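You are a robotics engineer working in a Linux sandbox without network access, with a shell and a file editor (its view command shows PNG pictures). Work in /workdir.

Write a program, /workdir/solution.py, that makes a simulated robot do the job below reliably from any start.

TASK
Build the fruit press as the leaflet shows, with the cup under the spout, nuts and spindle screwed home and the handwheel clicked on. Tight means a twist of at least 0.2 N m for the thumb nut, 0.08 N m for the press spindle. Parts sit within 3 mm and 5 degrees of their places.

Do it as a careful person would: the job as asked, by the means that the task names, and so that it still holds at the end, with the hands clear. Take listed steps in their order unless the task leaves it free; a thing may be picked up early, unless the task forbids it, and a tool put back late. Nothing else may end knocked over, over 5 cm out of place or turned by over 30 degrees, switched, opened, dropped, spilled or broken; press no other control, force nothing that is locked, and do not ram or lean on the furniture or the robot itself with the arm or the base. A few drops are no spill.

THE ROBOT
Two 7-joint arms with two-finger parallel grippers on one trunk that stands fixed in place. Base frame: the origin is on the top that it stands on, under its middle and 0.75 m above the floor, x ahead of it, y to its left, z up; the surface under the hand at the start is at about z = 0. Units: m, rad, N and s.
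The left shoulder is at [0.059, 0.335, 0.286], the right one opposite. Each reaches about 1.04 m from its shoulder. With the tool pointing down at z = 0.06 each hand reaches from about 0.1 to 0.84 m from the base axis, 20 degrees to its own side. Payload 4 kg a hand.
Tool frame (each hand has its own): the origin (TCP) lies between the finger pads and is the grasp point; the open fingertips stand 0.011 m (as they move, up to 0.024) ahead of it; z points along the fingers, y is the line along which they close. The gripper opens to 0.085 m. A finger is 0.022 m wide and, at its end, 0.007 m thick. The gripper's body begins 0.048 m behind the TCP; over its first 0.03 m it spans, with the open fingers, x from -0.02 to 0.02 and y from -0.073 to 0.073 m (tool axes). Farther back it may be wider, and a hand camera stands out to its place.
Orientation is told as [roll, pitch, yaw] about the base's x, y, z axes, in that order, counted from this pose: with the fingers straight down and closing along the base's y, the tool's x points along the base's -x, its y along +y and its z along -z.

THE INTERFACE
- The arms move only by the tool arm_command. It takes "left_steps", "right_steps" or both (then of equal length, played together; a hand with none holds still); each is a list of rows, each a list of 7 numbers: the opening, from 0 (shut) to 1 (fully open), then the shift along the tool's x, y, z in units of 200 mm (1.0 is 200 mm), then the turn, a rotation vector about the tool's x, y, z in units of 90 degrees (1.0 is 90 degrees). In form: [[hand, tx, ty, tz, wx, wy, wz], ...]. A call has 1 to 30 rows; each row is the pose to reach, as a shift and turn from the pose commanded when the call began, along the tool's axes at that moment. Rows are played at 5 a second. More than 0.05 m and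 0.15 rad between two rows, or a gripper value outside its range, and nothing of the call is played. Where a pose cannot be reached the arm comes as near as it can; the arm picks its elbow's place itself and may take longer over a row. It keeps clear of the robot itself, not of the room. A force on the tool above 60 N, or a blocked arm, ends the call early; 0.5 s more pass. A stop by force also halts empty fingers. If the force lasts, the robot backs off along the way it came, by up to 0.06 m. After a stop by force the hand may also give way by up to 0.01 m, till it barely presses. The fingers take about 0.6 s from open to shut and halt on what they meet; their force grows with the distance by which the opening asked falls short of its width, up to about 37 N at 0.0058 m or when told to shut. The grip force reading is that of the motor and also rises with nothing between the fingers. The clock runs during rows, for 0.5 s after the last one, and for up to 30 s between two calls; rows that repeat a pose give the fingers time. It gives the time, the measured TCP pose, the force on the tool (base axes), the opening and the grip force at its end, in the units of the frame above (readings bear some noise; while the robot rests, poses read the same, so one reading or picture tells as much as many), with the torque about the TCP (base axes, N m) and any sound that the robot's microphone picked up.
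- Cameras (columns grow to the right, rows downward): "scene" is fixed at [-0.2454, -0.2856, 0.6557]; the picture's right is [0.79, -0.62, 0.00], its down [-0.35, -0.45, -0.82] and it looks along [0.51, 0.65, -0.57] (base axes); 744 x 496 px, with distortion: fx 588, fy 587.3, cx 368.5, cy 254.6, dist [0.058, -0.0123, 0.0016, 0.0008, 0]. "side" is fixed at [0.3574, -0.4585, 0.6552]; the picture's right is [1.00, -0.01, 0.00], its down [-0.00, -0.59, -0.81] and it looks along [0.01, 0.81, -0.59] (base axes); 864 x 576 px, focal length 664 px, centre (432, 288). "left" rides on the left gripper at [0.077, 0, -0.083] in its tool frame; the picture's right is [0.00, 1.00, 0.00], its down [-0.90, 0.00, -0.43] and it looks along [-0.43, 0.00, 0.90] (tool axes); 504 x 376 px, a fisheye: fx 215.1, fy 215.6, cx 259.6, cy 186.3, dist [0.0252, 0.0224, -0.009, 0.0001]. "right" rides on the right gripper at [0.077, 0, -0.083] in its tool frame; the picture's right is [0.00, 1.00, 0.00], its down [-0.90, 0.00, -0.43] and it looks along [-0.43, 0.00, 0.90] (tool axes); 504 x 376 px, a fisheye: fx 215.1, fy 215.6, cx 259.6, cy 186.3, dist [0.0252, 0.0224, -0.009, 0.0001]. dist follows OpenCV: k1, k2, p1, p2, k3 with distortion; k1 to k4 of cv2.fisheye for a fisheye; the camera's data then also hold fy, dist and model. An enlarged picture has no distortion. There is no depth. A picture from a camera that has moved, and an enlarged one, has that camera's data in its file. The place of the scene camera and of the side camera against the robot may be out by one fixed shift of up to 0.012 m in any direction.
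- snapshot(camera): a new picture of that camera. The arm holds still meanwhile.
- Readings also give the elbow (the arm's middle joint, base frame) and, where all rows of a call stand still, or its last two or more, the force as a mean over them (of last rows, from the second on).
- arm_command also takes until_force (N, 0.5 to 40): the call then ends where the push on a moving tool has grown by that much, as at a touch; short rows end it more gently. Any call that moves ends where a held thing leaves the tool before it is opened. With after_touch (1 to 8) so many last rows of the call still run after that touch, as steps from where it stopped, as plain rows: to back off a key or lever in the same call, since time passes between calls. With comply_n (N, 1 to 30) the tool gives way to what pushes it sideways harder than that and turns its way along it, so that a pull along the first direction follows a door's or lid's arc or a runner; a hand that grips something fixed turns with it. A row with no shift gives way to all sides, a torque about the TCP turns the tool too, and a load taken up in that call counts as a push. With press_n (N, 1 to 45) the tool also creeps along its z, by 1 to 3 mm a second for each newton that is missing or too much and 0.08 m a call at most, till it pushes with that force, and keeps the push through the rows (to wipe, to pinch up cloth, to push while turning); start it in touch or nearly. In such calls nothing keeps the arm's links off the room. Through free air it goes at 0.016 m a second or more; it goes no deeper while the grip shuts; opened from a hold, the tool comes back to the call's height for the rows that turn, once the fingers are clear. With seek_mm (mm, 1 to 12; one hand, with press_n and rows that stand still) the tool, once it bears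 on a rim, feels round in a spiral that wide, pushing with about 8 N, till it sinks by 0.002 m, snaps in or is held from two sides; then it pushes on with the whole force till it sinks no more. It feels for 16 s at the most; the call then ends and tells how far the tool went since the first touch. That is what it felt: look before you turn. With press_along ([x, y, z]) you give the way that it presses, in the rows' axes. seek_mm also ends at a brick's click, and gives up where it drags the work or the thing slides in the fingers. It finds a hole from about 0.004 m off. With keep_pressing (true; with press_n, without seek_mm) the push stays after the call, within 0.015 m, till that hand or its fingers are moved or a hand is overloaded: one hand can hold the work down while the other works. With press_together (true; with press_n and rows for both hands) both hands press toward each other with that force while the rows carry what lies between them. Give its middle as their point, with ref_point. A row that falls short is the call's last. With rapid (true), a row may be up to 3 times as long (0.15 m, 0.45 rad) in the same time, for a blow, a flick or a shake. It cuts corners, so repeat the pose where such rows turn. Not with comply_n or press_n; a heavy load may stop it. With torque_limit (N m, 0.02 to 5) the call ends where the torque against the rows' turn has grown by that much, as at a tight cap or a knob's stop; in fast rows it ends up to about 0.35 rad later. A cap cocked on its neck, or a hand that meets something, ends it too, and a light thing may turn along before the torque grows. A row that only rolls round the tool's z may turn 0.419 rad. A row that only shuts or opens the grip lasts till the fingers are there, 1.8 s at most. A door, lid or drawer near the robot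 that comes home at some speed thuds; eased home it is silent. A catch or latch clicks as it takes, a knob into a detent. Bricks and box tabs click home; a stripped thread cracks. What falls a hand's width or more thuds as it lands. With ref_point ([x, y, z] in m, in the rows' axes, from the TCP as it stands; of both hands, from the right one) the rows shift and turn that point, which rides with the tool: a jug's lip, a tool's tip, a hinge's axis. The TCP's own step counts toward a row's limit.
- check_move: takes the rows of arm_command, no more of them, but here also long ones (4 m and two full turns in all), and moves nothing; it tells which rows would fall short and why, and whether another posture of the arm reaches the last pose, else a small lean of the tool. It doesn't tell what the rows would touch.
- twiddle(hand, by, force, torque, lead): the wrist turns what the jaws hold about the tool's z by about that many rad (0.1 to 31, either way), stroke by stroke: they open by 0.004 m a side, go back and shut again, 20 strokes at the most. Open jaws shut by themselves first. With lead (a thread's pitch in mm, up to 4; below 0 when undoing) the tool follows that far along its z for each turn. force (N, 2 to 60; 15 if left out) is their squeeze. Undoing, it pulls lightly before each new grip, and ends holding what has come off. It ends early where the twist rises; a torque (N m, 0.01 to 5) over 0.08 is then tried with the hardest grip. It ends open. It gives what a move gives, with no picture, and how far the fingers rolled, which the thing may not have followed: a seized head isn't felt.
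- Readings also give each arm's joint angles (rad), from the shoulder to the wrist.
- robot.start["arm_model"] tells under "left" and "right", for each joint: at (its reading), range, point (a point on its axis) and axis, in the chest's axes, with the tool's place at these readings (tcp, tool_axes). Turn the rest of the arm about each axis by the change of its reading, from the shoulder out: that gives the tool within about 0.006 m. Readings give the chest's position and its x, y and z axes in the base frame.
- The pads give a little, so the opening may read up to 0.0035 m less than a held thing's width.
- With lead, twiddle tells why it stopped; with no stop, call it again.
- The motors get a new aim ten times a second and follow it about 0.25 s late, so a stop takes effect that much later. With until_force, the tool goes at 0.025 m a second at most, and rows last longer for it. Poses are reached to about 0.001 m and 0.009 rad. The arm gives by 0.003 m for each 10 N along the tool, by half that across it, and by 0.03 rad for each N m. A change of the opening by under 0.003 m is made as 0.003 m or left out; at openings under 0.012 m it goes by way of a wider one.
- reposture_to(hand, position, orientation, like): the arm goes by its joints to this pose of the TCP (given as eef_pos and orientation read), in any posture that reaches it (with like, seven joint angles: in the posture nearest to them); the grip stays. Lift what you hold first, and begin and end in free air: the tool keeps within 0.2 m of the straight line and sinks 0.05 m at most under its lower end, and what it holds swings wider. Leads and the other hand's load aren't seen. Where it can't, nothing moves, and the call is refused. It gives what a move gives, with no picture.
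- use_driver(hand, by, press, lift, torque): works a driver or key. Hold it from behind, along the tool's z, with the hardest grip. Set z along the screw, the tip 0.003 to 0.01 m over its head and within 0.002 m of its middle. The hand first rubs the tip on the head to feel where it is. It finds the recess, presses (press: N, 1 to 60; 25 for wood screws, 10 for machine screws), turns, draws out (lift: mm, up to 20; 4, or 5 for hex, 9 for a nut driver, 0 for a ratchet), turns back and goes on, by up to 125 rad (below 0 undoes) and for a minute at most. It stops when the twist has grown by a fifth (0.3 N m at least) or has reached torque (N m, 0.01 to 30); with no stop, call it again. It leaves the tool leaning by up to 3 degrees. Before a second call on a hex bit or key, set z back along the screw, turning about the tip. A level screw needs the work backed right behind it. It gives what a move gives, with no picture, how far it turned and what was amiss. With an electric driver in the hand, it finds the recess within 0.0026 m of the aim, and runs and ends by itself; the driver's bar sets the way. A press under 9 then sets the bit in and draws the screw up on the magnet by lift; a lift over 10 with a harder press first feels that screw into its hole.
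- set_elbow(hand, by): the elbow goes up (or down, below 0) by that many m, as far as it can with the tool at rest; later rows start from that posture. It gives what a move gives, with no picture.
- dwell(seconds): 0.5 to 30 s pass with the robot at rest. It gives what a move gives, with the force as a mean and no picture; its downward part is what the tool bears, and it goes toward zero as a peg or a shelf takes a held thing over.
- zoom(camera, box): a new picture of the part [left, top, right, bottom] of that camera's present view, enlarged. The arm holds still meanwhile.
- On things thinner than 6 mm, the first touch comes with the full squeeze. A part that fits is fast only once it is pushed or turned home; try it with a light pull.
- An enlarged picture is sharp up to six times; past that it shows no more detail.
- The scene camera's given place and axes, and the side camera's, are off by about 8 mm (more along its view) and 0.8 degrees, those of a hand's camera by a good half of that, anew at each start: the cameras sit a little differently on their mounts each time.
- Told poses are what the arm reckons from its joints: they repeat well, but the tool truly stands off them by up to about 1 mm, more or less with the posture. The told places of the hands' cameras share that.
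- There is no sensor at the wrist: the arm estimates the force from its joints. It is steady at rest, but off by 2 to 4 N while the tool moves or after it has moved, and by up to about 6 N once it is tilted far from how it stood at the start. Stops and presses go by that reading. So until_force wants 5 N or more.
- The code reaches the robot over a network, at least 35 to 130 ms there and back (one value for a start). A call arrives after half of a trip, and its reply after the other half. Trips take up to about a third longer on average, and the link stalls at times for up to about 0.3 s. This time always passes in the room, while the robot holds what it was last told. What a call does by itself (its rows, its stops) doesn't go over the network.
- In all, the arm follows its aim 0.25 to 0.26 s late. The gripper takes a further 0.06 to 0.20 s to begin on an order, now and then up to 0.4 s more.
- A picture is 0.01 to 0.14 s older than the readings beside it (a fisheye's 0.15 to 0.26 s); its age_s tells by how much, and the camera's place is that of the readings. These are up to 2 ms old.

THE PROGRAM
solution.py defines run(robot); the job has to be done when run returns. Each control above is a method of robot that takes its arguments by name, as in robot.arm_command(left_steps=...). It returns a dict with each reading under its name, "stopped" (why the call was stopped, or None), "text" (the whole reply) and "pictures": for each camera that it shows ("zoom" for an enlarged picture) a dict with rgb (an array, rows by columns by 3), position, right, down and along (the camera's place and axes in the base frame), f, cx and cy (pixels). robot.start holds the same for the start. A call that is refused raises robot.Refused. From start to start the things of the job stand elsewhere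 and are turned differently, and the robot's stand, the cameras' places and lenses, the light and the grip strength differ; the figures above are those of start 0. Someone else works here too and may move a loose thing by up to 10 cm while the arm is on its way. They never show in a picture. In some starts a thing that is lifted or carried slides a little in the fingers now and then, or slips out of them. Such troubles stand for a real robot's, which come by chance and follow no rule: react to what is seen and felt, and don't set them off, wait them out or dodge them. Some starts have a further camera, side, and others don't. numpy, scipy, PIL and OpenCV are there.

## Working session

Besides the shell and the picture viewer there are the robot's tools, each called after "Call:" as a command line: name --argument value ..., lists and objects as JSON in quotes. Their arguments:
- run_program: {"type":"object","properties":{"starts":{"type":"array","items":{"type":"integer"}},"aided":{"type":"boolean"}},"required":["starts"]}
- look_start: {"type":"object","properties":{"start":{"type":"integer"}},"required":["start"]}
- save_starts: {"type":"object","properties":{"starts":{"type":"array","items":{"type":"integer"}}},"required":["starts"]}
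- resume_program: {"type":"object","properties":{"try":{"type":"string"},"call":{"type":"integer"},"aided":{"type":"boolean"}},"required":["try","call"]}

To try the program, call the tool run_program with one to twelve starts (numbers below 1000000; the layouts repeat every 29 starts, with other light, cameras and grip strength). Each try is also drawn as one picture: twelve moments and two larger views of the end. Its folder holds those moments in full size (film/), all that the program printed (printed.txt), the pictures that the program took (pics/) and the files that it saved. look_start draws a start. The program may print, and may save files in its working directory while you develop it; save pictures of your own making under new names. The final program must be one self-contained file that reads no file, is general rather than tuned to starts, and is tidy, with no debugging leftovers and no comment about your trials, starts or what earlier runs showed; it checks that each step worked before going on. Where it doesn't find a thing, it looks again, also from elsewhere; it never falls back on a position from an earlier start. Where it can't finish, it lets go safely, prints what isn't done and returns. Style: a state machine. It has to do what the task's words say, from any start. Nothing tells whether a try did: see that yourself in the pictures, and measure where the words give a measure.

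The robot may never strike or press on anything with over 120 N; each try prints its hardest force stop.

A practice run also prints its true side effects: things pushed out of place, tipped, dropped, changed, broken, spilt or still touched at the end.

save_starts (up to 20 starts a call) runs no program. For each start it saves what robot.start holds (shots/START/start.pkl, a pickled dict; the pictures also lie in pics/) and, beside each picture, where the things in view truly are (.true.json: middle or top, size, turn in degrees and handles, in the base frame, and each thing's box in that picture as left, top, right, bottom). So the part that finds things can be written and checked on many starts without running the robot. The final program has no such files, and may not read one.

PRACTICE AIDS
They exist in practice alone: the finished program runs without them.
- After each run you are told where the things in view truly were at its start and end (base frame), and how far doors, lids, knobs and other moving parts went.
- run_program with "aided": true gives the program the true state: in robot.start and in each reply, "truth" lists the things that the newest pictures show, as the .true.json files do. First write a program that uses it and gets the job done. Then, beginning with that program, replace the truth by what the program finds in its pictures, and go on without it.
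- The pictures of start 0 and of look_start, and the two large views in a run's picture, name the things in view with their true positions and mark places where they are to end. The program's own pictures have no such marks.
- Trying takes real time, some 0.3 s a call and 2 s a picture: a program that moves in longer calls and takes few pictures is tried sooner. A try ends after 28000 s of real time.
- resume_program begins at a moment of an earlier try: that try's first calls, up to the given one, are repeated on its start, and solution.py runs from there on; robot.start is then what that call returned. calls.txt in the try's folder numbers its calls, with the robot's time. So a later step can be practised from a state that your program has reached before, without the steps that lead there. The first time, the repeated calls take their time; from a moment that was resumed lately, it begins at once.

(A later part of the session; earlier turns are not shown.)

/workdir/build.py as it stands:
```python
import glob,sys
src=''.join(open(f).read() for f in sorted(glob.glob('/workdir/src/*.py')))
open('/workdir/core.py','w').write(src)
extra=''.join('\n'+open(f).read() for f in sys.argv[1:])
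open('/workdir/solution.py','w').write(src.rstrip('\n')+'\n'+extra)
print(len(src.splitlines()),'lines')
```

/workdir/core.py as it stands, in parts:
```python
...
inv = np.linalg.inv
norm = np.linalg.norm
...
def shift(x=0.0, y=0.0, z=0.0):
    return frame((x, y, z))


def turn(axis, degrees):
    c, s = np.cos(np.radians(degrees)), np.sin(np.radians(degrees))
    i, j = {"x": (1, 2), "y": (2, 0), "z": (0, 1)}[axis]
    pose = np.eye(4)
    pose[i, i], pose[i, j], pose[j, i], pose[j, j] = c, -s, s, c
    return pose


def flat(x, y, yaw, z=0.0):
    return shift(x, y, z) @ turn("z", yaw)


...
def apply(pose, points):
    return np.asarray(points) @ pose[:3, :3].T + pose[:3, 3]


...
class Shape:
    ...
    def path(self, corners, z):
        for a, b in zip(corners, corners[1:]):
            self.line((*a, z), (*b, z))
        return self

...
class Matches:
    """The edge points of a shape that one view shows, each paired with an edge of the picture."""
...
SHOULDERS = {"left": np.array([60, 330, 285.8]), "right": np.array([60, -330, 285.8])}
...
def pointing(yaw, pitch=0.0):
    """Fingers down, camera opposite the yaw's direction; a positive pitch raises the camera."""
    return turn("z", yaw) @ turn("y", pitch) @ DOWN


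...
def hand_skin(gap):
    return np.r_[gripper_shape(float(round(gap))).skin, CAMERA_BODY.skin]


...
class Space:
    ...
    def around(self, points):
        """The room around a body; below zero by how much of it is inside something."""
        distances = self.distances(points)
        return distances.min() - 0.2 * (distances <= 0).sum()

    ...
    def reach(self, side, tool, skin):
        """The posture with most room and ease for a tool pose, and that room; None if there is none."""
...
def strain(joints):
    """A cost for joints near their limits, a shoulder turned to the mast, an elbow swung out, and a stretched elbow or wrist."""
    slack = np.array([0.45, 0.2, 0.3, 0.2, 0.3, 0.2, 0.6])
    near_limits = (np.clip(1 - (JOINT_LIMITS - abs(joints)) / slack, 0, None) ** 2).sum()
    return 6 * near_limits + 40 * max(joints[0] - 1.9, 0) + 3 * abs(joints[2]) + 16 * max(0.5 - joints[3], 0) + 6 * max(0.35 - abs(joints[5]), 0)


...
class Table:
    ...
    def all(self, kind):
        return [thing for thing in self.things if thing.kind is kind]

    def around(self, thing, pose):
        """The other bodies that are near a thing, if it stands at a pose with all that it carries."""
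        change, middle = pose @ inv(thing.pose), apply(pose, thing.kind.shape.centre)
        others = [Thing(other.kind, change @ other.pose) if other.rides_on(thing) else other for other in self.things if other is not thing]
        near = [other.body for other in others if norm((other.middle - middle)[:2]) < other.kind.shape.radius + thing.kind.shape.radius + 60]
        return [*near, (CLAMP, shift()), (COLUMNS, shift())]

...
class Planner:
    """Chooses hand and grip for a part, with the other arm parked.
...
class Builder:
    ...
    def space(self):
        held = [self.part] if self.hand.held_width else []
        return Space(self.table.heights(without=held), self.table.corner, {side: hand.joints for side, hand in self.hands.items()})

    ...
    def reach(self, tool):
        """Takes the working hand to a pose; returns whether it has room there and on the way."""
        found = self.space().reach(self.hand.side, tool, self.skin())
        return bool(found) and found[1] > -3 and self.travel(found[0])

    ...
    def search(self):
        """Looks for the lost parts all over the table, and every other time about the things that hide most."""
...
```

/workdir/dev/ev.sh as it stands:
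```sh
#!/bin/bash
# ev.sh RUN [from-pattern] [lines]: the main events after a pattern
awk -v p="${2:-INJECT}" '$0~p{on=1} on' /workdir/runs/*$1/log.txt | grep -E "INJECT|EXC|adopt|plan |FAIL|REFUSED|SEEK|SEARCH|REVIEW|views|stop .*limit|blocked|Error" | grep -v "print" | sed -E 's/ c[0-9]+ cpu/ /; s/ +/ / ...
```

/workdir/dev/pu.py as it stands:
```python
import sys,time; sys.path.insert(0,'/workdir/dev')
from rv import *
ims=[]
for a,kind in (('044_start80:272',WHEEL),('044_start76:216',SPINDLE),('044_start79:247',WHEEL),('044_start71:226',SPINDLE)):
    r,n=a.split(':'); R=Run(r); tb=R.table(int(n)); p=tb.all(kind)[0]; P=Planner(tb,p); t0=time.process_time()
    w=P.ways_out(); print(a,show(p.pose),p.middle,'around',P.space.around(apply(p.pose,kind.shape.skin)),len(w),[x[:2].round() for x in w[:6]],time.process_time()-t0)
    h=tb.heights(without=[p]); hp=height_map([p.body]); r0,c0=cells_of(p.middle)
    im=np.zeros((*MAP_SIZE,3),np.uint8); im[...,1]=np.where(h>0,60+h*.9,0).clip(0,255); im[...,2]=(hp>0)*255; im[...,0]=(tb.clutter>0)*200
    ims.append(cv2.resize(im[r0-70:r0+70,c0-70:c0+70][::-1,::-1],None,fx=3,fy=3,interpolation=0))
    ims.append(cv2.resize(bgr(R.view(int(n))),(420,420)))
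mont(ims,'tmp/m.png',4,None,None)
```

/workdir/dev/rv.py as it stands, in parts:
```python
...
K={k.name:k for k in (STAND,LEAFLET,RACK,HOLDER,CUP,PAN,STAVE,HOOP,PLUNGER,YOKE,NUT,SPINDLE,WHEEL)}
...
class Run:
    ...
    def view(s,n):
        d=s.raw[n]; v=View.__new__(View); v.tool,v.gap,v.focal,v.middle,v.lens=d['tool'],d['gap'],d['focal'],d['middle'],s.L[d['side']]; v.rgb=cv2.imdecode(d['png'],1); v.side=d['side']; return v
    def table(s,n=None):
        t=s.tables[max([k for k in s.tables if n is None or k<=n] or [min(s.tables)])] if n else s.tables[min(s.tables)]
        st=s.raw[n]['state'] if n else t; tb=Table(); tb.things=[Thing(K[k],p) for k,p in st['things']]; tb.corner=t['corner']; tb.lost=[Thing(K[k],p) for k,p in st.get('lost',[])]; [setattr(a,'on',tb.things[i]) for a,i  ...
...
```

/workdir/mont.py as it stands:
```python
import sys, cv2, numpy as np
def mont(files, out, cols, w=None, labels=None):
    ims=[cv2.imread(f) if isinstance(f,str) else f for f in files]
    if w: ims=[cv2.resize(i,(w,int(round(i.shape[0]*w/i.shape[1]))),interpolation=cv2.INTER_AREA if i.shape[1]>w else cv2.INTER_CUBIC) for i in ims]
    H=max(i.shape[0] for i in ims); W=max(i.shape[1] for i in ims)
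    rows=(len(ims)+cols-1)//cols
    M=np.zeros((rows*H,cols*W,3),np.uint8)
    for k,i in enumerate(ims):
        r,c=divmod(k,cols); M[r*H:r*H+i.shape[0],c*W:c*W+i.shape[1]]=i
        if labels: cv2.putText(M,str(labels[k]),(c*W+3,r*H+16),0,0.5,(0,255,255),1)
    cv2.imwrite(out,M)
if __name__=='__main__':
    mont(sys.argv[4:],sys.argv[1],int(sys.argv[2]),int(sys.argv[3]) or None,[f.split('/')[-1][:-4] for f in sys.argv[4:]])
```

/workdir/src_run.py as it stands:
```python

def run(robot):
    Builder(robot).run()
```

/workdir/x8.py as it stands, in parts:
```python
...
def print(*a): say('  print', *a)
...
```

```bash
cd /workdir; for s in 24 91; do echo == $s; bash dev/ev.sh 047_start$s "INJECT handwheel" 26 170; done; echo == 84; bash dev/ev.sh 047_start84 INJECT 40 170
```

```text
== 24
[1644 161] INJECT handwheel 0.83 [ 458 -26 255 1 -2 -123]
[1647 161] EXC Slipped injected
[1649 161] REVIEW handwheel right [458 -25 90 ]
[1671 162] views [228, 229, 230]
[1671 177] adopt True handwheel 0.74 [ 506 -41 20 -177 18 4] next ['0.28', '-0.05']
[1671 193] EXC Setback no hand can take the handwheel to its place
[1671 193] REVIEW handwheel right [503 -41 25 ]
[1731 195] views [231, 232, 233]
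[1731 212] EXC Setback no hand can take the handwheel to its place
[1731 212] REVIEW handwheel right [503 -41 25 ]
[1779 213] views [234, 235, 236]
[1779 228] EXC Setback no hand can take the handwheel to its place
[1779 228] REVIEW handwheel right [503 -41 25 ]
[1820 230] views [237, 238, 239]
[1820 248] EXC Setback no hand can take the handwheel to its place
[1820 248] REVIEW handwheel left [503 -41 25 ]
[1869 250] views [240, 241, 242]
[1869 265] EXC Setback no hand can take the handwheel to its place
[1869 265] REVIEW handwheel right [503 -41 25 ]
[1915 266] views [243, 244, 245]
[1915 282] EXC Setback no hand can take the handwheel to its place
[1915 282] REVIEW handwheel right [503 -41 25 ]
[1955 283] views [246, 247, 248]
== 91
[1800 172] INJECT handwheel 0.87 [ 449 -13 246 0 0 -144]
[1804 172] EXC Slipped injected
[1806 172] REVIEW handwheel right [449 -13 90 ]
[1832 174] views [238, 239, 240]
[1832 188] adopt True handwheel 0.88 [ 512 -8 19 -176 19 17] next ['0.32', '-0.01']
[1832 204] EXC Setback no hand can take the handwheel to its place
[1832 204] REVIEW handwheel right [509 -9 90 ]
[1889 205] views [241, 242, 243]
[1889 227] EXC Setback no hand can take the handwheel to its place
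[1889 227] REVIEW handwheel left [509 -9 90 ]
[1940 228] views [244, 245, 246]
[1940 244] EXC Setback no hand can take the handwheel to its place
[1940 244] REVIEW handwheel right [509 -9 90 ]
[1990 245] views [247, 248, 249]
[1990 260] EXC Setback no hand can take the handwheel to its place
[1990 260] REVIEW handwheel left [509 -9 90 ]
[2029 261] views [250, 251, 252]
[2029 275] EXC Setback no hand can take the handwheel to its place
[2029 275] REVIEW handwheel left [509 -9 90 ]
[2076 277] views [253, 254, 255]
[2076 293] EXC Setback no hand can take the handwheel to its place
[2076 293] REVIEW handwheel left [509 -9 90 ]
[2123 294] views [256, 257, 258]
== 84
[683 101] INJECT plunger 0.00 [ 378 -228 134 -0 0 122]
[687 101] EXC Slipped injected
[688 101] REVIEW plunger left [ 378 -228 25 ]
[713 102] views [127, 128, 129]
[713 104] adopt True plunger 0.97 [ 372 -222 -0 0 0 -2] next ['0.25', '0.14']
[713 104] plan plunger plunger right cost 0 w 18 lean 0 0 [ 372 -222 -0 0 0 -167] [ 374 -20 76 0 0 -115]
[754 106] INJECT plunger 0.53 [ 392 -118 238 -0 -0 -139]
[758 106] EXC Slipped injected
[758 106] REVIEW plunger right [ 392 -119 90 ]
[779 107] views [133, 134, 135]
[779 129] adopt True plunger 0.76 [ 304 -130 35 150 66 147 ] next ['0.34', '0.33']
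[779 137] EXC Setback no hand can take the plunger to its place
[779 137] REVIEW plunger left [ 340 -131 90 ]
[841 139] views [136, 137, 138]
[841 153] EXC Setback no hand can take the plunger to its place
[841 153] REVIEW plunger right [ 340 -131 90 ]
[884 154] views [139, 140, 141]
[884 167] EXC Setback no hand can take the plunger to its place
[884 167] REVIEW plunger right [ 340 -131 90 ]
[920 168] views [142, 143, 144]
[920 178] EXC Setback no hand can take the plunger to its place
[920 178] REVIEW plunger left [ 340 -131 90 ]
[955 180] views [145, 146, 147]
[955 191] plan plunger plunger left cost 58 w 18 lean 22 21 RELAY [ 304 -130 35 -180 69 178] [ 375 194 36 -180 69 0 ]
[999 192] EXC Setback the fingers met something on their way round the plunger
[1001 192] REVIEW plunger left [ 340 -132 90 ]
[1021 193] views [150, 151, 152]
[1021 195] v152 many hoop FAIL 0.37 (0.37 0.45 of 4) -> [ 375 -21 120 0 -2 -174]
[1021 196] v152 many stave FAIL 0.34 (0.34 0.49 of 4) -> [410 -36 65 -2 0 65]
[1021 197] v152 many stave FAIL 0.55 (0.39 0.55 of 4) -> [341 -41 67 -10 -1 -56]
[1021 197] v152 many stave FAIL 0.41 (0.41 0.45 of 4) -> [378 -56 65 3 -0 5]
[1021 218] adopt False hoop 0.53 [ 216 -207 32 63 31 -103] next ['0.39', '0.32']
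[1021 234] adopt False stave 0.55 [ 378 -67 38 14 -0 -175] next ['0.45', '0.44']
[1021 251] adopt False stave 0.55 [ 378 -67 38 14 -0 -175] next ['0.45', '0.44']
[1021 268] adopt False stave 0.55 [ 378 -67 38 14 -0 -175] next ['0.45', '0.44']
[1021 268] SEARCH plunger left 
[1081 281] adopt False hoop 0.23 [ 267 -433 48 90 0 -89] next ['0.21', '0.21']
[1081 286] adopt True stave 0.63 [ 35 -286 0 0 0 43] next ['0.50', '0.50']
[1081 290] adopt False stave 0.33 [ 74 -387 0 0 0 60 ] next ['0.31', '0.27']
[1081 295] adopt False stave 0.33 [ 74 -387 0 0 0 60 ] next ['0.31', '0.27']
```

```bash
cd /workdir; export OMP_NUM_THREADS=1; python3 dev/rv.py 047_start97 183 185 r185 r189 r190 r191; cp tmp/m.png tmp/m1.png; python3 dev/rv.py 047_start84 r150 r151 r152 r133 r134 r135; cp tmp/m.png tmp/m2.png; cat src/c_vision.py | sed -n 130,274p
```

```text
            starts = pixels - low + aside * normals[:, ::-1] * (1, -1)
            grid = (starts[:, None] + offsets[:, None] * normals[:, None]).astype(np.float32)
            profile = profile + cv2.remap(image, grid, None, cv2.INTER_CUBIC, borderMode=cv2.BORDER_REPLICATE) / 3
        slope = norm(profile[:, 2:] - profile[:, :-2], axis=2)
        before, here, after, offsets = slope[:, :-2], slope[:, 1:-1], slope[:, 2:], offsets[2:-2]
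        merit = np.where((here > before) & (here >= after), np.sqrt(here) * np.exp(-((offsets / reach) ** 2)), 0)
        if "grey" not in tints:
            grid = np.float32(pixels[:, None] + offsets[:, None] * normals[:, None])
            merit *= cv2.remap(cv2.dilate(np.uint8(self.tinted(*tints)), np.ones((7, 7))), grid, None, cv2.INTER_NEAREST)
        best = np.arange(len(pixels)), merit.argmax(1)
        a, b, c = before[best], here[best], after[best]
        return offsets[best[1]] + step * 0.5 * (a - c) / np.minimum(a - 2 * b + c, -1e-6), np.where(merit[best] > 0, b, 0)


def hidden(points, eye, bodies):
    """Which points lie behind or in one of the bodies."""
    found = np.zeros(len(points), bool)
    for shape, pose in bodies:
        back = inv(pose)
        found[~found] = shape.hides(apply(back, points[~found]), apply(back, eye), 0.5)
    return found


class Matches:
    """The edge points of a shape that one view shows, each paired with an edge of the picture."""

    FAINTEST = 2.5

    def __init__(self, view, shape, pose, reach, others=()):
        self.view, camera = view, view.camera
        eye = apply(inv(pose), camera[:3, 3])
        points, along = shape.points(eye)
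        to_camera = inv(camera) @ pose
        seen = apply(to_camera, points)
        shown = (seen[:, 2] > 10) & view.inside(view.pixels(seen))
        shown[shown] = ~shape.hides(points[shown], eye, -0.5)
        shown[shown] = ~hidden(apply(pose, points[shown]), view.eye, others)
        self.points, pixels = points[shown], view.pixels(seen[shown])
        tangents = view.pixels(apply(to_camera, self.points + 0.1 * along[shown])) - pixels
        self.normals = tangents[:, ::-1] * (1, -1) / (norm(tangents, axis=1)[:, None] + 1e-12)
        self.scale = view.focal / np.median(seen[shown, 2]) if shown.any() else 1.0
        self.reach = max(reach * self.scale, 1.5)
        offsets, contrast = view.nearest_edges(pixels, self.normals, self.reach, (*shape.tints, shape.trim)) if shown.any() else np.zeros((2, 0))
        self.targets = pixels + offsets[:, None] * self.normals
        self.weights = np.where(contrast > self.FAINTEST, np.minimum(contrast / 12, 1), 0)

    def linearise(self, pose):
        """Misses (mm), their weights, and their slopes by a twist of the thing and of the camera."""
        to_camera = inv(self.view.camera) @ pose
        seen = apply(to_camera, self.points)
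        misses = ((self.view.pixels(seen) - self.targets) * self.normals).sum(1)
        weights = self.weights / (1 + (misses / max(self.reach / 4, 0.5)) ** 2)
        slope = np.c_[self.normals, -(self.normals * seen[:, :2]).sum(1) / seen[:, 2]] * self.view.focal / seen[:, 2:] / self.scale
        local = slope @ to_camera[:3, :3]
        return misses / self.scale, weights, np.c_[local, np.cross(self.points, local)], -np.c_[slope, np.cross(seen, slope)]

    def agreeing(self, pose):
        """For each point, whether the picture has an edge right on it."""
        return (self.weights > 0) & (abs(self.linearise(pose)[0]) < max(1.0, 0.9 / self.scale))


def fit(shape, pose, views, doubt, reaches, others=(), plane=np.eye(4)):
    """Moves a shape onto the edges of the views; returns its pose and the share of its edges that are there.

    doubt is how far its middle may be off (3 in mm) and it may be turned (3 in degrees), along the axes of
    the plane. Its size is left a little free, so that a slight misfit does not pass for a change of distance.
    """
    stiffness = 1 / np.r_[doubt[:3], np.radians(doubt[3:]), 0.3 / shape.radius] ** 2
    axes = frame(shape.centre, pose[:3, :3].T @ plane[:3, :3])
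    turned, lever = axes[:3, :3], np.cross(np.eye(3), shape.centre)
    to_own = np.block([[turned, lever @ turned], [np.zeros((3, 3)), turned]])
    first, moved = pose, np.zeros(7)
    for reach in reaches:
        matches = [Matches(view, shape, pose, reach, [*others, view.gripper]) for view in views]
        for _ in range(4):
            system, pull = np.diag(stiffness), stiffness * moved
            for match in matches:
                misses, weights, slopes, _ = match.linearise(pose)
                slopes = np.c_[slopes @ to_own, (slopes[:, :3] * (match.points - shape.centre)).sum(1)]
                system = system + slopes.T @ (slopes * weights[:, None])
                pull = pull + slopes.T @ (weights * (misses + slopes[:, 6] * moved[6]))
            moved = moved - np.linalg.solve(system, pull)
            pose = first @ axes @ twist(moved[:6]) @ inv(axes)
    agreeing = np.concatenate([Matches(view, shape, pose, 1.6, [*others, view.gripper]).agreeing(pose) for view in views])
    return pose, agreeing.sum() / max(len(agreeing), 15)


def edge_support(shape, views, places, attitudes, slack):
    """Yields for each attitude how well the shape's edges would lie on edges of the views at each place."""
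    sights = []
    for view in views:
        to_camera = inv(view.camera)
        middles = np.float32(apply(to_camera, places))
        near = np.flatnonzero(view.inside(view.pixels(middles), -0.5 * shape.radius * view.focal / middles[:, 2:].clip(1)))
        if len(near):
            middle = places[near].mean(0)
            merits = np.float32(np.exp(-0.5 * (np.arange(256) / (slack * view.scale_at(middle))) ** 2))
            table = np.pad(merits[view.edge_distances], ((0, 0), (1, 1), (1, 1)), constant_values=-1)
            sights.append((view, to_camera, near, middle, middles[near], table))
    for attitude in attitudes:
        hits, seen = np.zeros((2, len(places)), np.float32)
        for view, to_camera, near, middle, middles, table in sights:
            points, along = shape.visible(apply(inv(attitude), view.eye - middle), 48)
            offsets, along = apply(attitude, points) @ to_camera[:3, :3].T, along @ (to_camera @ attitude)[:3, :3].T
            there = apply(to_camera, middle) + offsets
            tangents = view.pixels(there + along) - view.pixels(there)
            x, y, z = (middles[:, axis] + np.float32(offsets[:, axis, None]) for axis in range(3))
            zoom = np.float32(view.focal / 2) / z.clip(1)
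            columns = np.int32(x * zoom + np.float32(view.middle[0] / 2 + 1.5)).clip(0, table.shape[2] - 1)
            rows = np.int32(y * zoom + np.float32(view.middle[1] / 2 + 1.5)).clip(0, table.shape[1] - 1)
            layers = np.int32(direction_of(tangents[:, 1:], -tangents[:, :1]))
            found = table.take((layers * table.shape[1] + rows) * table.shape[2] + columns)
            hits[near] += found.clip(0).sum(0)
            seen[near] += (found >= 0).sum(0)
        yield hits / (seen + 12)


def calibrate(lens, finger_views, shape, pose, views):
    """Finds how the camera sits on its mount, from the hand's own fingers and a thing seen from several sides."""
    lens.error = np.zeros(6)
    shifts = np.mgrid[-9:9:0.8, -9:9:0.8, -16:16:1.5].reshape(3, -1).T
    support = 0
    for view in finger_views:
        places = view.tool[:3, 3] - shifts @ view.camera[:3, :3].T
        support = support + next(edge_support(view.gripper[0], [view], places, [frame(axes=view.tool[:3, :3])], 0.6))
    lens.error[:3] = shifts[support.argmax()]
    stiffness = 1 / np.array([5, 5, 8, 0.015, 0.015, 0.015, 50, 50, 1.0, 0.002, 0.002, 0.5]) ** 2
    first, moved = pose, np.r_[lens.error, np.zeros(6)]
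    for reach in (12, 10, 8, 6, 4, 3, 2, 1.5, 1, 1, 0.7):
        fingers = [Matches(view, *view.gripper, min(reach, 2.0)) for view in finger_views]
        matches = [Matches(view, shape, pose, reach, [view.gripper]) for view in views]
        for _ in range(4):
            system, pull = np.diag(stiffness), stiffness * moved
            for match in fingers + matches:
                on_hand = match in fingers
                misses, weights, by_thing, by_camera = match.linearise(match.view.tool if on_hand else pose)
                slopes = np.c_[by_camera, by_thing * (not on_hand)]
                weights = weights * (4 if on_hand else 0.3)
                system = system + slopes.T @ (slopes * weights[:, None])
                pull = pull + slopes.T @ (weights * misses)
            moved = moved - np.linalg.solve(system, pull)
            lens.error, pose = moved[:6], first @ twist(moved[6:])
    return pose
```

View /workdir/tmp/m1.png

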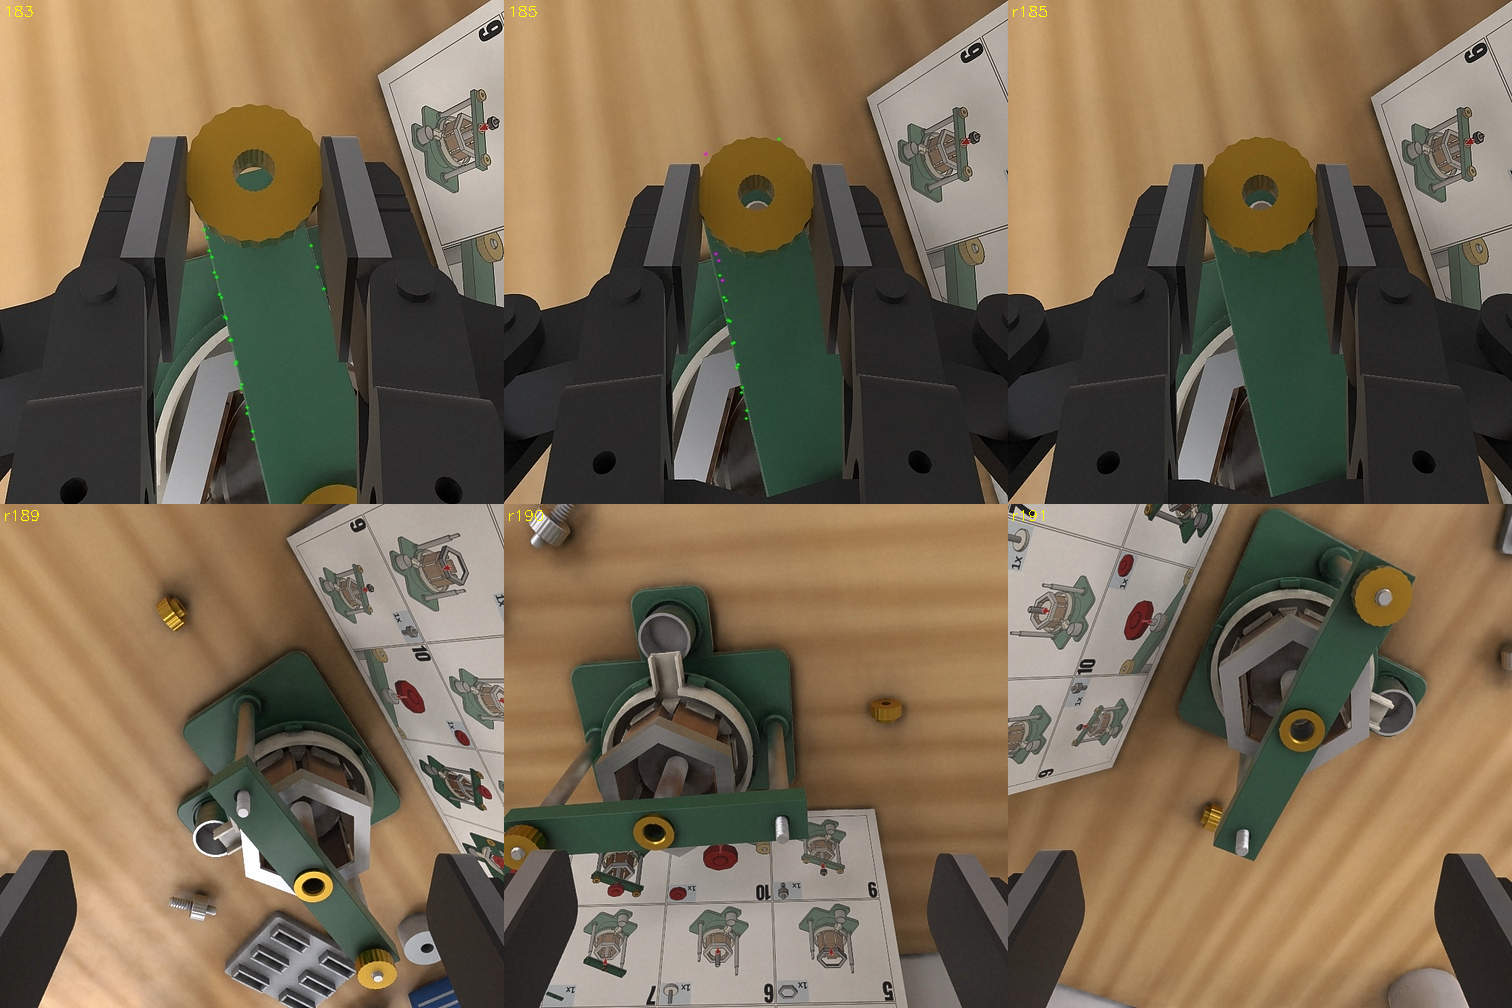

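```bash
cd /workdir; export OMP_NUM_THREADS=1 OPENCV_FOR_THREADS_NUM=1; python3 build.py src_run.py
cat > dev/bs.py <<'E'
import sys,re; sys.path.insert(0,'/workdir/dev')
from rv import *
from multiprocessing import Pool
def job(d):
    R=Run(d); out=[]
    for l in open(d+'/log.txt'):
        m=re.search(r'v(\d+) base (\w+) \w+ ([\d.-]+).*? d \[([^\]]*)\]',l)
        if m:
            n=int(m[1]); tb=R.table(n); b=tb.all(K[m[2]])
            if not b: continue
            b=b[0]; v=R.view(n); k=len(Matches(v,*b.body,1.6,[*tb.around(b,b.pose),v.gripper]).points)
            out.append((m[2],k,float(m[3]),round(float(norm(np.array(m[4].split(),float)[:3])),1),d[-8:],n))
    return out
if __name__=='__main__':
    with Pool(2) as p: A=sum(p.map(job,sorted(glob.glob('runs/047*')+glob.glob('runs/044*'))),[])
    for k in ('stand','pan','hoop','yoke'):
        a=sorted([x for x in A if x[0]==k],key=lambda x:x[1]); print(k,len(a),np.percentile([x[1] for x in a],[1,5,25,50])); print('  few',[x[1:] for x in a[:8]]); print('  low',[x[1:] for x in sorted(a,key=lambda x:x[2])[:6]]); print('  far',[x[1:] for x in sorted(a,key=lambda x:-x[3])[:6]])
E
python3 dev/bs.py
sed -i "s/for a,kind in .*/for a,kind in (('047_start24:233',WHEEL),('047_start91:243',WHEEL),('047_start84:138',PLUNGER),('047_start71:'+sys.argv[1],SPINDLE)):/" dev/pu.py
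grep -A3 "1918 c949" runs/047_start71/log.txt | grep views; python3 dev/pu.py $(grep "1975 c960.*views" runs/047_start71/log.txt | grep -o '[0-9]*\]$' | tr -d ']')
```

```text
2196 lines
stand 146 [ 20.   36.   89.5 128. ]
  few [(20, 1.0, 0.6, '_start71', 53), (20, 1.0, 0.4, '_start81', 53), (20, 1.0, 0.6, '_start71', 53), (22, 1.0, 0.5, '_start79', 61), (22, 1.0, 0.3, '_start79', 61), (34, 0.82, 0.4, '_start78', 53), (35, 0.76, 0.6, '_start24', 53), (36, 0.76, 0.4, 'start103', 53)]
  low [(53, 0.7, 0.3, '_start81', 51), (57, 0.73, 1.1, '_start71', 51), (57, 0.75, 1.2, '_start71', 51), (59, 0.75, 0.4, '_start79', 59), (35, 0.76, 0.6, '_start24', 53), (36, 0.76, 0.4, 'start103', 53)]
  far [(123, 0.94, 2.4, '_start84', 134), (200, 0.9, 2.1, '_start80', 134), (170, 0.97, 1.7, '_start82', 59), (117, 0.95, 1.6, '_start93', 168), (160, 0.91, 1.5, '_start85', 59), (171, 0.95, 1.4, '_start82', 59)]
pan 343 [ 69.42  98.2  126.   139.  ]
  few [(48, 1.0, 0.4, '_start82', 80), (58, 0.98, 0.6, '_start71', 88), (69, 1.0, 0.2, '_start82', 82), (69, 0.97, 2.4, '_start71', 96), (70, 1.0, 0.1, '_start71', 90), (71, 1.0, 0.1, '_start71', 93), (71, 0.96, 0.3, '_start82', 84), (85, 0.96, 0.2, '_start76', 106)]
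  low [(108, 0.83, 0.6, '_start91', 107), (98, 0.84, 0.2, '_start24', 110), (216, 0.89, 2.2, '_start85', 119), (108, 0.9, 2.3, '_start82', 114), (145, 0.9, 0.5, '_start85', 70), (203, 0.9, 0.2, '_start84', 121)]
  far [(69, 0.97, 2.4, '_start71', 96), (108, 0.9, 2.3, '_start82', 114), (216, 0.89, 2.2, '_start85', 119), (90, 0.99, 2.1, '_start82', 82), (129, 0.98, 2.1, '_start82', 96), (135, 0.98, 2.1, '_start82', 98)]
hoop 46 [104.   124.25 148.   150.  ]
  few [(104, 0.86, 1.4, '_start79', 135), (104, 0.91, 0.5, '_start79', 140), (124, 0.99, 0.3, '_start79', 142), (125, 0.97, 0.4, '_start79', 137), (133, 1.0, 0.1, 'start103', 137), (145, 0.99, 1.4, '_start63', 127), (145, 0.99, 0.6, '_start97', 131), (146, 0.97, 0.7, 'start103', 135)]
  low [(104, 0.86, 1.4, '_start79', 135), (149, 0.86, 0.7, '_start80', 132), (148, 0.87, 0.9, '_start80', 126), (148, 0.87, 0.6, '_start71', 175), (149, 0.88, 0.3, '_start81', 127), (148, 0.89, 0.8, '_start83', 128)]
  far [(149, 0.89, 2.4, '_start85', 128), (147, 0.99, 1.6, '_start78', 126), (104, 0.86, 1.4, '_start79', 135), (145, 0.99, 1.4, '_start63', 127), (162, 0.99, 1.4, '_start82', 148), (171, 0.99, 1.2, '_start49', 145)]
yoke 299 [17. 28. 56. 69.]
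  few [(8, 0.78, 10.7, '_start97', 185), (11, 1.0, 0.2, '_start80', 256), (17, 1.0, 0.6, '_start82', 233), (17, 0.88, 1.1, '_start85', 277), (18, 1.0, 0.3, '_start86', 206), (21, 1.0, 0.1, '_start86', 208), (22, 1.0, 0.1, '_start76', 182), (22, 1.0, 0.4, '_start86', 163)]
  low [(32, 0.32, 2.3, '_start85', 253), (136, 0.67, 0.1, '_start83', 210), (35, 0.77, 0.7, '_start84', 196), (8, 0.78, 10.7, '_start97', 185), (40, 0.82, 0.0, 'start103', 258), (61, 0.82, 0.1, '_start79', 168)]
  far [(8, 0.78, 10.7, '_start97', 185), (32, 0.32, 2.3, '_start85', 253), (79, 0.99, 1.5, '_start85', 144), (98, 0.98, 1.5, '_start82', 201), (103, 0.99, 1.5, '_start82', 181), (118, 0.95, 1.5, '_start49', 214)]
[1918 c949 cpu239]   views [243, 244, 245]
[1975 c960 cpu260]   views [246, 247, 248]
047_start24:233 [ 506.46  -41.31   20.08 -177.39   18.94    4.46] [503.52 -41.13  11.57] around -1.4000000000000001 3 [array([  -0., -120.]), array([ -0., -80.]), array([ -0., -40.])] 0.004118962000000059
047_start91:243 [ 512.28   -8.75   19.62 -176.08   19.95   17.86] [509.18  -9.1   11.18] around -5.2 5 [array([  -0., -120.]), array([  0., 120.]), array([ -0., -80.]), array([ 10., -39.]), array([ -0., -40.])] 0.00425692600000005
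047_start84:138 [ 304.65 -130.49   35.55  150.74   66.72  146.98] [ 340.78 -131.53   22.27] around 1.0 20 [array([ 40., -69.]), array([ 21., -77.]), array([ 57., -57.]), array([ 85., -85.]), array([  60., -104.]), array([ -0., -40.])] 0.01099848400000003
047_start71:248 [ 438.45   93.32   12.87 -176.68   89.99 -104.42] [446.76 119.27  12.87] around 1.0 0 [] 0.0070160459999999425
```

View /workdir/tmp/m.png

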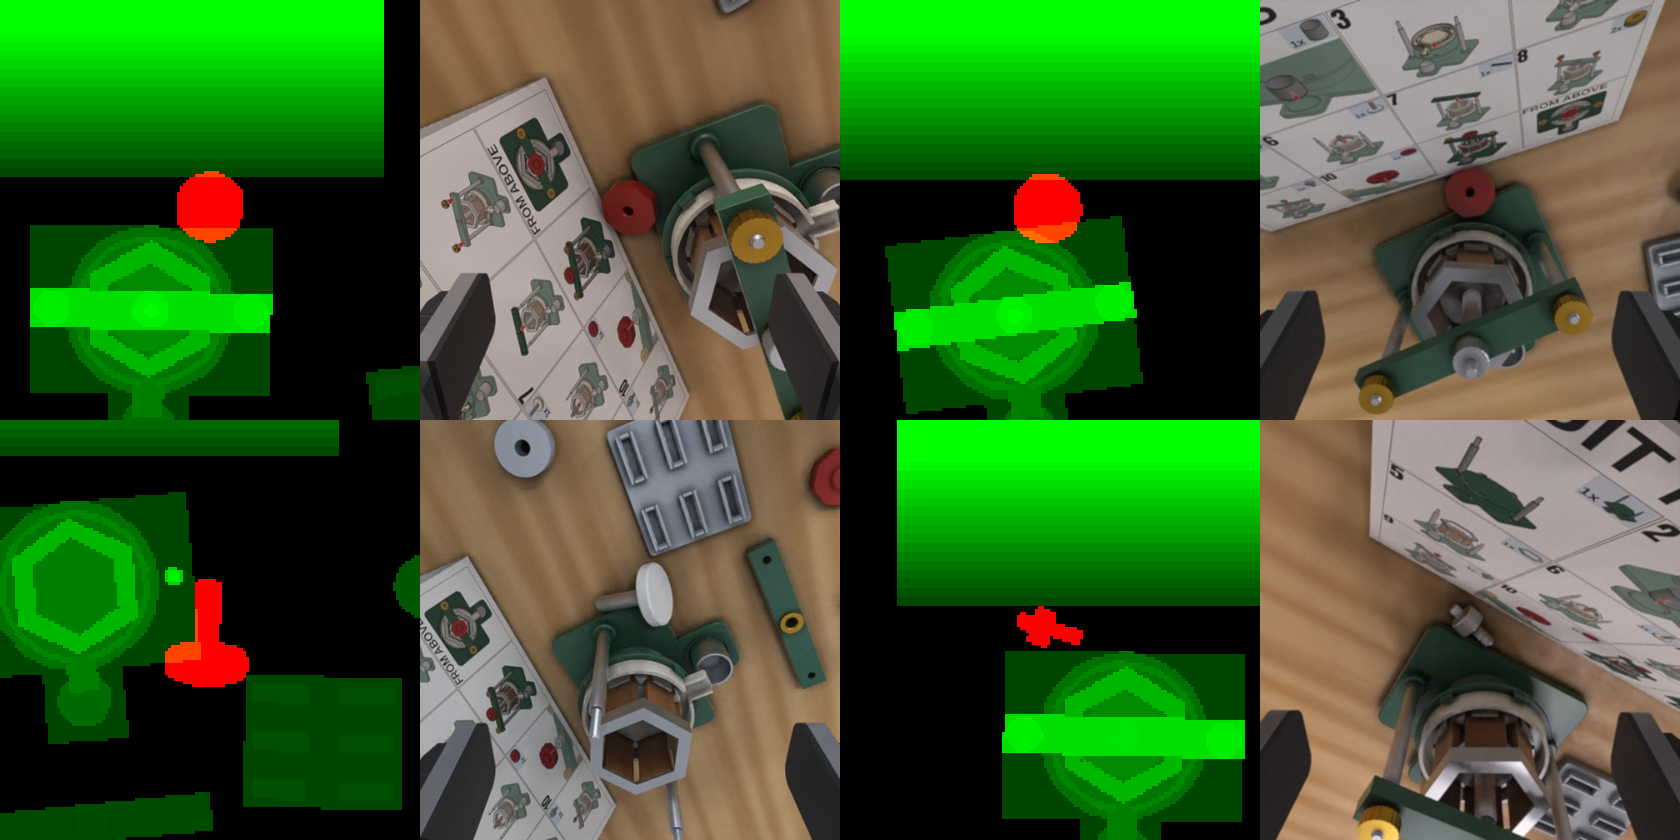

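```bash
cd /workdir; export OMP_NUM_THREADS=1 OPENCV_FOR_THREADS_NUM=1
cat > dev/pu2.py <<'E'
import sys,time; sys.path.insert(0,'/workdir/dev')
from rv import *
from multiprocessing import Pool
def job(x):
    a,kind,ways=x; kind=K[kind]; out=[]
    r,n=a.split(':'); R=Run(r); tb=R.table(int(n)); p=tb.all(kind)[0]; self=Planner(tb,p); t0=time.process_time()
    skin, middle = hand_skin(0), p.middle; res=[]
    for way in ways:
        way=np.array([*way,0.])
        line = flat(*middle[:2], np.degrees(np.arctan2(way[1], way[0])))
        along, across, up = apply(inv(line) @ self.source, self.kind.shape.skin).T
        for pitch,roll,yaw,height,off in product(range(-60,61,10),range(-30,31,10),range(0,360,15),(3,13),(0,-8,8)):
            rear, above = (along[(abs(across-off) < 14) & (up > height + more)].min(initial=np.inf) for more in (-3, 3.5))
            if not above<np.inf: continue
            attitude = pointing(yaw, pitch) @ turn("x", roll)
            hand = apply(attitude, skin)
            lowered = shift(*(0, 0, height) - hand[hand[:, 2] < hand[:, 2].min() + 1].mean(0)); hand = apply(lowered, hand)
            tool= line @ shift(rear - hand[hand[:, 2] < up.max() + 2, 0].max() - 4,off) @ lowered @ attitude
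            r0=self.space.around(apply(tool,skin))
            if r0>-8:
                st=[shift(*way*s)@tool for s in np.linspace(0,1,7)]
                room=min(self.space.around(apply(s,skin)) for s in st); ok=''
                if room>-3:
                    for side in SHOULDERS:
                        ends=[self.space.reach(side,s,skin) for s in st[::6]]
                        if all(e and e[1]>-3 and strain(e[0])<3 for e in ends): ok+=side[0]
                res.append((round(float(room),1),way[:2].tolist(),pitch,roll,yaw,height,off,bool(above<rear+4),ok))
    out.append(f"{a} {time.process_time()-t0:.0f}s {sum(r[0]>-3 for r in res)} {sum(bool(r[-1]) for r in res)}")
    out+=[str(r) for r in sorted(res,key=lambda r:(-bool(r[-1]),-r[0]))[:14]]
    return '\n'.join(out)
with Pool(2) as p:
    for s in p.imap(job,[('047_start24:233','handwheel',[(0,-80)]),('047_start91:243','handwheel',[(0,-80),(0,80)]),('047_start71:248','spindle',[(0,80)]),('047_start84:138','plunger',[(40,-69)])]): print(s)
E
python3 dev/pu2.py
```

```text
047_start24:233 10s 1 1
(-1.8, [0.0, -80.0], 20, -10, 60, 13, 8, True, 'r')
(-3.0, [0.0, -80.0], 20, -10, 45, 13, 8, True, '')
(-3.2, [0.0, -80.0], 20, 10, 120, 13, 8, True, '')
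(-4.2, [0.0, -80.0], 0, -20, 120, 13, 8, True, '')
(-4.6, [0.0, -80.0], 30, -20, 45, 13, 8, True, '')
(-4.6, [0.0, -80.0], 30, -10, 45, 13, 0, True, '')
(-4.8, [0.0, -80.0], 20, 0, 60, 13, 8, True, '')
(-4.8, [0.0, -80.0], 20, 0, 120, 13, 8, True, '')
(-5.2, [0.0, -80.0], 20, -20, 75, 13, 8, True, '')
(-5.6, [0.0, -80.0], 10, -20, 105, 13, 8, True, '')
(-5.6, [0.0, -80.0], 20, -10, 75, 13, 8, True, '')
(-5.6, [0.0, -80.0], 30, -20, 60, 13, 0, True, '')
(-5.8, [0.0, -80.0], 10, -20, 120, 13, 8, True, '')
(-5.8, [0.0, -80.0], 20, 0, 45, 13, 8, True, '')
047_start91:243 19s 2 2
(-2.2, [0.0, 80.0], 20, -10, 240, 13, -8, True, 'r')
(-2.4, [0.0, -80.0], 20, -10, 60, 13, 8, True, 'r')
(-3.8, [0.0, 80.0], 20, 10, 300, 13, -8, True, '')
(-4.0, [0.0, -80.0], 20, 10, 120, 13, 8, True, '')
(-4.2, [0.0, 80.0], 20, -10, 225, 13, -8, True, '')
(-4.2, [0.0, 80.0], 30, -20, 240, 13, 0, True, '')
(-4.4, [0.0, 80.0], 20, 0, 240, 13, 0, True, '')
(-4.6, [0.0, 80.0], 30, -20, 225, 13, -8, True, '')
(-4.6, [0.0, 80.0], 30, -10, 225, 13, 0, True, '')
(-5.0, [0.0, -80.0], 20, 0, 60, 13, 0, True, '')
(-5.0, [0.0, 80.0], 20, 0, 300, 13, 0, True, '')
(-5.4, [0.0, -80.0], 20, 0, 120, 13, 0, True, '')
(-5.6, [0.0, 80.0], 30, -30, 240, 13, -8, True, '')
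(-5.8, [0.0, -80.0], 20, -10, 45, 13, 8, True, '')
047_start71:248 6s 3 3
(-2.0, [0.0, 80.0], 20, 10, 300, 13, 0, True, 'l')
(-2.0, [0.0, 80.0], 20, 10, 315, 13, 0, True, 'l')
(-2.0, [0.0, 80.0], 30, 20, 315, 13, 0, True, 'l')
(-3.6, [0.0, 80.0], 20, 10, 300, 13, -8, True, '')
(-3.6, [0.0, 80.0], 20, 10, 315, 13, -8, True, '')
(-4.0, [0.0, 80.0], 10, 10, 240, 13, -8, True, '')
(-4.0, [0.0, 80.0], 30, 10, 315, 13, 8, True, '')
(-4.2, [0.0, 80.0], 20, 0, 300, 13, 0, True, '')
(-4.2, [0.0, 80.0], 20, 20, 300, 13, -8, True, '')
(-4.4, [0.0, 80.0], 20, 0, 315, 13, 0, True, '')
(-4.8, [0.0, 80.0], 10, -30, 90, 13, 0, True, '')
(-4.8, [0.0, 80.0], 30, 20, 300, 13, 8, True, '')
(-5.2, [0.0, 80.0], 20, 10, 285, 13, 0, True, '')
(-5.2, [0.0, 80.0], 30, 10, 330, 13, 0, True, '')
047_start84:138 9s 59 59
(4.0, [40.0, -69.0], 0, -30, 0, 13, -8, True, 'l')
(4.0, [40.0, -69.0], 0, -30, 345, 13, -8, True, 'l')
(4.0, [40.0, -69.0], 0, 30, 165, 13, -8, True, 'l')
(4.0, [40.0, -69.0], 0, 30, 180, 13, -8, True, 'l')
(3.0, [40.0, -69.0], -10, -30, 0, 13, -8, True, 'l')
(3.0, [40.0, -69.0], -10, 30, 165, 13, -8, True, 'l')
(3.0, [40.0, -69.0], 0, -30, 330, 13, -8, True, 'l')
(3.0, [40.0, -69.0], 0, 30, 150, 13, -8, True, 'l')
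(3.0, [40.0, -69.0], 10, -30, 345, 13, -8, True, 'l')
(3.0, [40.0, -69.0], 10, 30, 180, 13, -8, True, 'l')
(2.0, [40.0, -69.0], -10, -30, 345, 13, -8, True, 'l')
(2.0, [40.0, -69.0], 10, 30, 165, 13, -8, True, 'l')
(1.0, [40.0, -69.0], -10, 30, 150, 13, -8, True, 'l')
(1.0, [40.0, -69.0], -10, 30, 180, 13, -8, True, 'l')
```

```bash
cd /workdir; grep "INJECT\|EXC\|hoop [OF]\|plan \(hoop\|plunger\|yoke\|spindle\)\|stop .*limit" runs/047_start93/log.txt | cut -c1-190; cat > dev/ht.py <<'E'
import sys; sys.path.insert(0,'/workdir/dev')
from rv import *
R=Run(sys.argv[1]); last=None
for n,d in R.raw.items():
    for t in d['truth'] or []:
        if t['name']=='basket hoop':
            m=np.round(1000*np.array(t['middle']))
            if last is None or norm(m-last)>1.5: print(n,m); last=m
E
python3 dev/ht.py 047_start93
```

```text
[607 c395 cpu103]   plan hoop hoop right cost 8.1 w 12 lean 0 0  [259.3 271.3  -0.   -0.    0.  121.9] [400.6  29.6 121.   -0.   -0.  121. ]
[625 c401 cpu103]   v115 measure hoop OK 1.00 (1.00 0.69 of 1) d [ 0.1  0.6 -0.1 -0.  -0.  -0.1] -> [258.8 271.   -0.1  -0.   -0.  121.9]
[632 c406 cpu103]   v116 measure hoop OK 1.00  d [ 1.  -0.6 -0.1  0.   0.   0.1] -> [258.7 272.1  -0.2  -0.   -0.  121.9]
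[639 c411 cpu104]   v117 held hoop OK 1.00  d [-0.2  0.2 -0.2  0.   0.1 -0.1] -> [259.3 272.1  34.6   0.    0.1 122. ]
[646 c416 cpu105]   v119 held hoop OK 1.00  d [-0.2  0.2 -0.1 -0.   0.2 -0.1] -> [400.4  29.3 170.1  -0.2   0.1 121.1]
[652 c422 cpu105]   v121 held hoop OK 0.99  d [-0.1  0.1 -0.1 -0.1  0.1  0. ] -> [401.2  29.8 140.1  -0.1   0.  121. ]
[658 c426 cpu105]   v122 measure hoop OK 1.00  d [ 0.6  0.2 -0.2 -0.2 -0.1  0.1] -> [400.5  29.9 120.8  -0.2  -0.1 121.1]
[658 c426 cpu106]   plan plunger plunger right cost 0.1 w 18 lean 0 0  [ 434.  -162.1   -0.     0.     0.  -162.8] [ 401.    29.9   76.    -0.     0.  -118.8]
[690 c450 cpu107]   v126 base hoop OK 0.89  d [ 0.2  0.3 -0.   0.  -0.  -0.1] -> [ 400.8   29.6  121.    -0.    -0.  -178.9]
[694 c454 cpu108]   v128 base hoop OK 0.95  d [ 0. -0. -0. -0.  0. -0.] -> [ 400.8   29.6  121.    -0.     0.  -179. ]
[704 c459 cpu108]   plan yoke yoke right cost 0.9 w 30 lean 0 0  [213.7   7.7  -0.1  -0.   -0.  -92.1] [402.1  30.  166.   -0.    0.  -88.1]
[724 c471 cpu109]   INJECT yoke 0.66 [336.9  35.  224.2  -0.3  -0.1 -89.7]
[728 c473 cpu109]   EXC Slipped injected
[755 c482 cpu111]   v136 many hoop OK 0.96  d [ 1.6 -2.9 -0.7  0.2  0.   0.2] -> [ 399.1   32.5  120.3    0.2    0.  -178.7]
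[755 c482 cpu152]   plan yoke yoke right cost 39.3 w 30 lean 44 42 RELAY [ 223.7   59.2   22.9 -178.3   -4.3   81.5] [ 260.8  307.5   99.  -135.   -90.     0. ]
[801 c491 cpu154]   EXC Setback the yoke is not where it seemed to be
[825 c500 cpu171]   plan yoke yoke right cost 40.7 w 30 lean 32 54 RELAY [ 222.9   58.6   22.8 -178.3   -4.3   81.4] [ 260.4  307.2   99.  -135.   -90.     0. ]
[858 c509 cpu172]   EXC Setback the yoke is not where it seemed to be
[945 c537 cpu234]   plan yoke yoke right cost 41.9 w 30 lean 31 54 RELAY [190.3  60.7  22.4 179.7  -4.7  79.5] [ 259.2  308.3   99.  -135.   -90.     0. ]
[990 c545 cpu235]   EXC Setback the yoke is not where it seemed to be
[1016 c554 cpu249]   plan yoke yoke right cost 42.1 w 30 lean 43 42 RELAY [189.9  60.2  22.5 179.7  -4.6  79.3] [ 258.9  308.    99.  -135.   -90.     0. ]
[1045 c563 cpu250]   EXC Setback the yoke is not where it seemed to be
[1078 c574 cpu266]   plan yoke yoke right cost 44.4 w 30 lean 31 54 RELAY [189.4  60.   22.4 179.7  -4.7  79.6] [ 258.7  307.9   99.  -135.   -90.     0. ]
[1106 c583 cpu267]   EXC Setback the yoke is not where it seemed to be
[1135 c592 cpu303]   plan yoke yoke left cost 0.6 w 30 lean 5 0  [190.7  61.6   6.8  -0.8  -4.6  79.6] [402.1  30.  166.    0.   -0.   91.9]
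[1257 c651 cpu313]   v178 many hoop OK 0.97  d [-0.1 -1.7 -1.3  0.1 -0.2  0. ] -> [ 399.1   32.5  119.6    0.1   -0.2 -178.7]
[1257 c651 cpu314]   plan yoke yoke left cost 0.5 w 30 lean 1 0  [401.   28.  165.8  -0.1   0.6  91.2] [400.3  31.2 166.    0.   -0.   92.1]
[1360 c715 cpu324]   v193 many hoop OK 0.98  d [-0.6 -1.1 -1.2 -0.   0.4 -0.1] -> [ 399.6   32.1  119.7   -0.     0.4 -178.8]
[1360 c715 cpu324]   plan yoke yoke left cost 0.5 w 30 lean 1 0  [401.6  26.6 165.8  -0.1  -0.5  91.6] [400.4  31.4 166.1   0.   -0.   92.1]
[1392 c734 cpu326]   INJECT yoke 0.23 [403.2  29.1 217.5   0.   -1.6  91.4]
[1395 c736 cpu326]   EXC Slipped injected
[1423 c745 cpu329]   v199 many hoop OK 0.72 (0.52 0.72 of 5) d [-6.8 -1.8 -1.1  0.3  0.3  1.1] -> [ 405.8   33.   119.9    0.3    0.2 -177.6]
[1423 c745 cpu364]   plan yoke yoke left cost 6.8 w 30 lean 0 0  [449.5  32.2 135.5  -0.2   0.1  93.6] [400.4  31.4 166.1   0.   -0.   92.1]
[1974 c955 cpu378]   plan spindle spindle left cost 11.9 w 28 lean 30 60  [ 101.1 -177.6   14.  -180.   -90.   -18.2] [400.1  30.5 172.8   0.    0.   46.3]
[2275 c1091 cpu391]   v293 many hoop OK 0.68 (0.50 0.68 of 4) d [-5.2 -1.9 -3.7 -1.6 -3.4  1.1] -> [ 404.4   32.2  117.3   -1.6   -3.4 -178.3]Traceback (most recent call last):
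  File "/workdir/dev/ht.py", line 7, in <module>
    m=np.round(1000*np.array(t['middle']))
                             ~^^^^^^^^^^
KeyError: 'middle'
```

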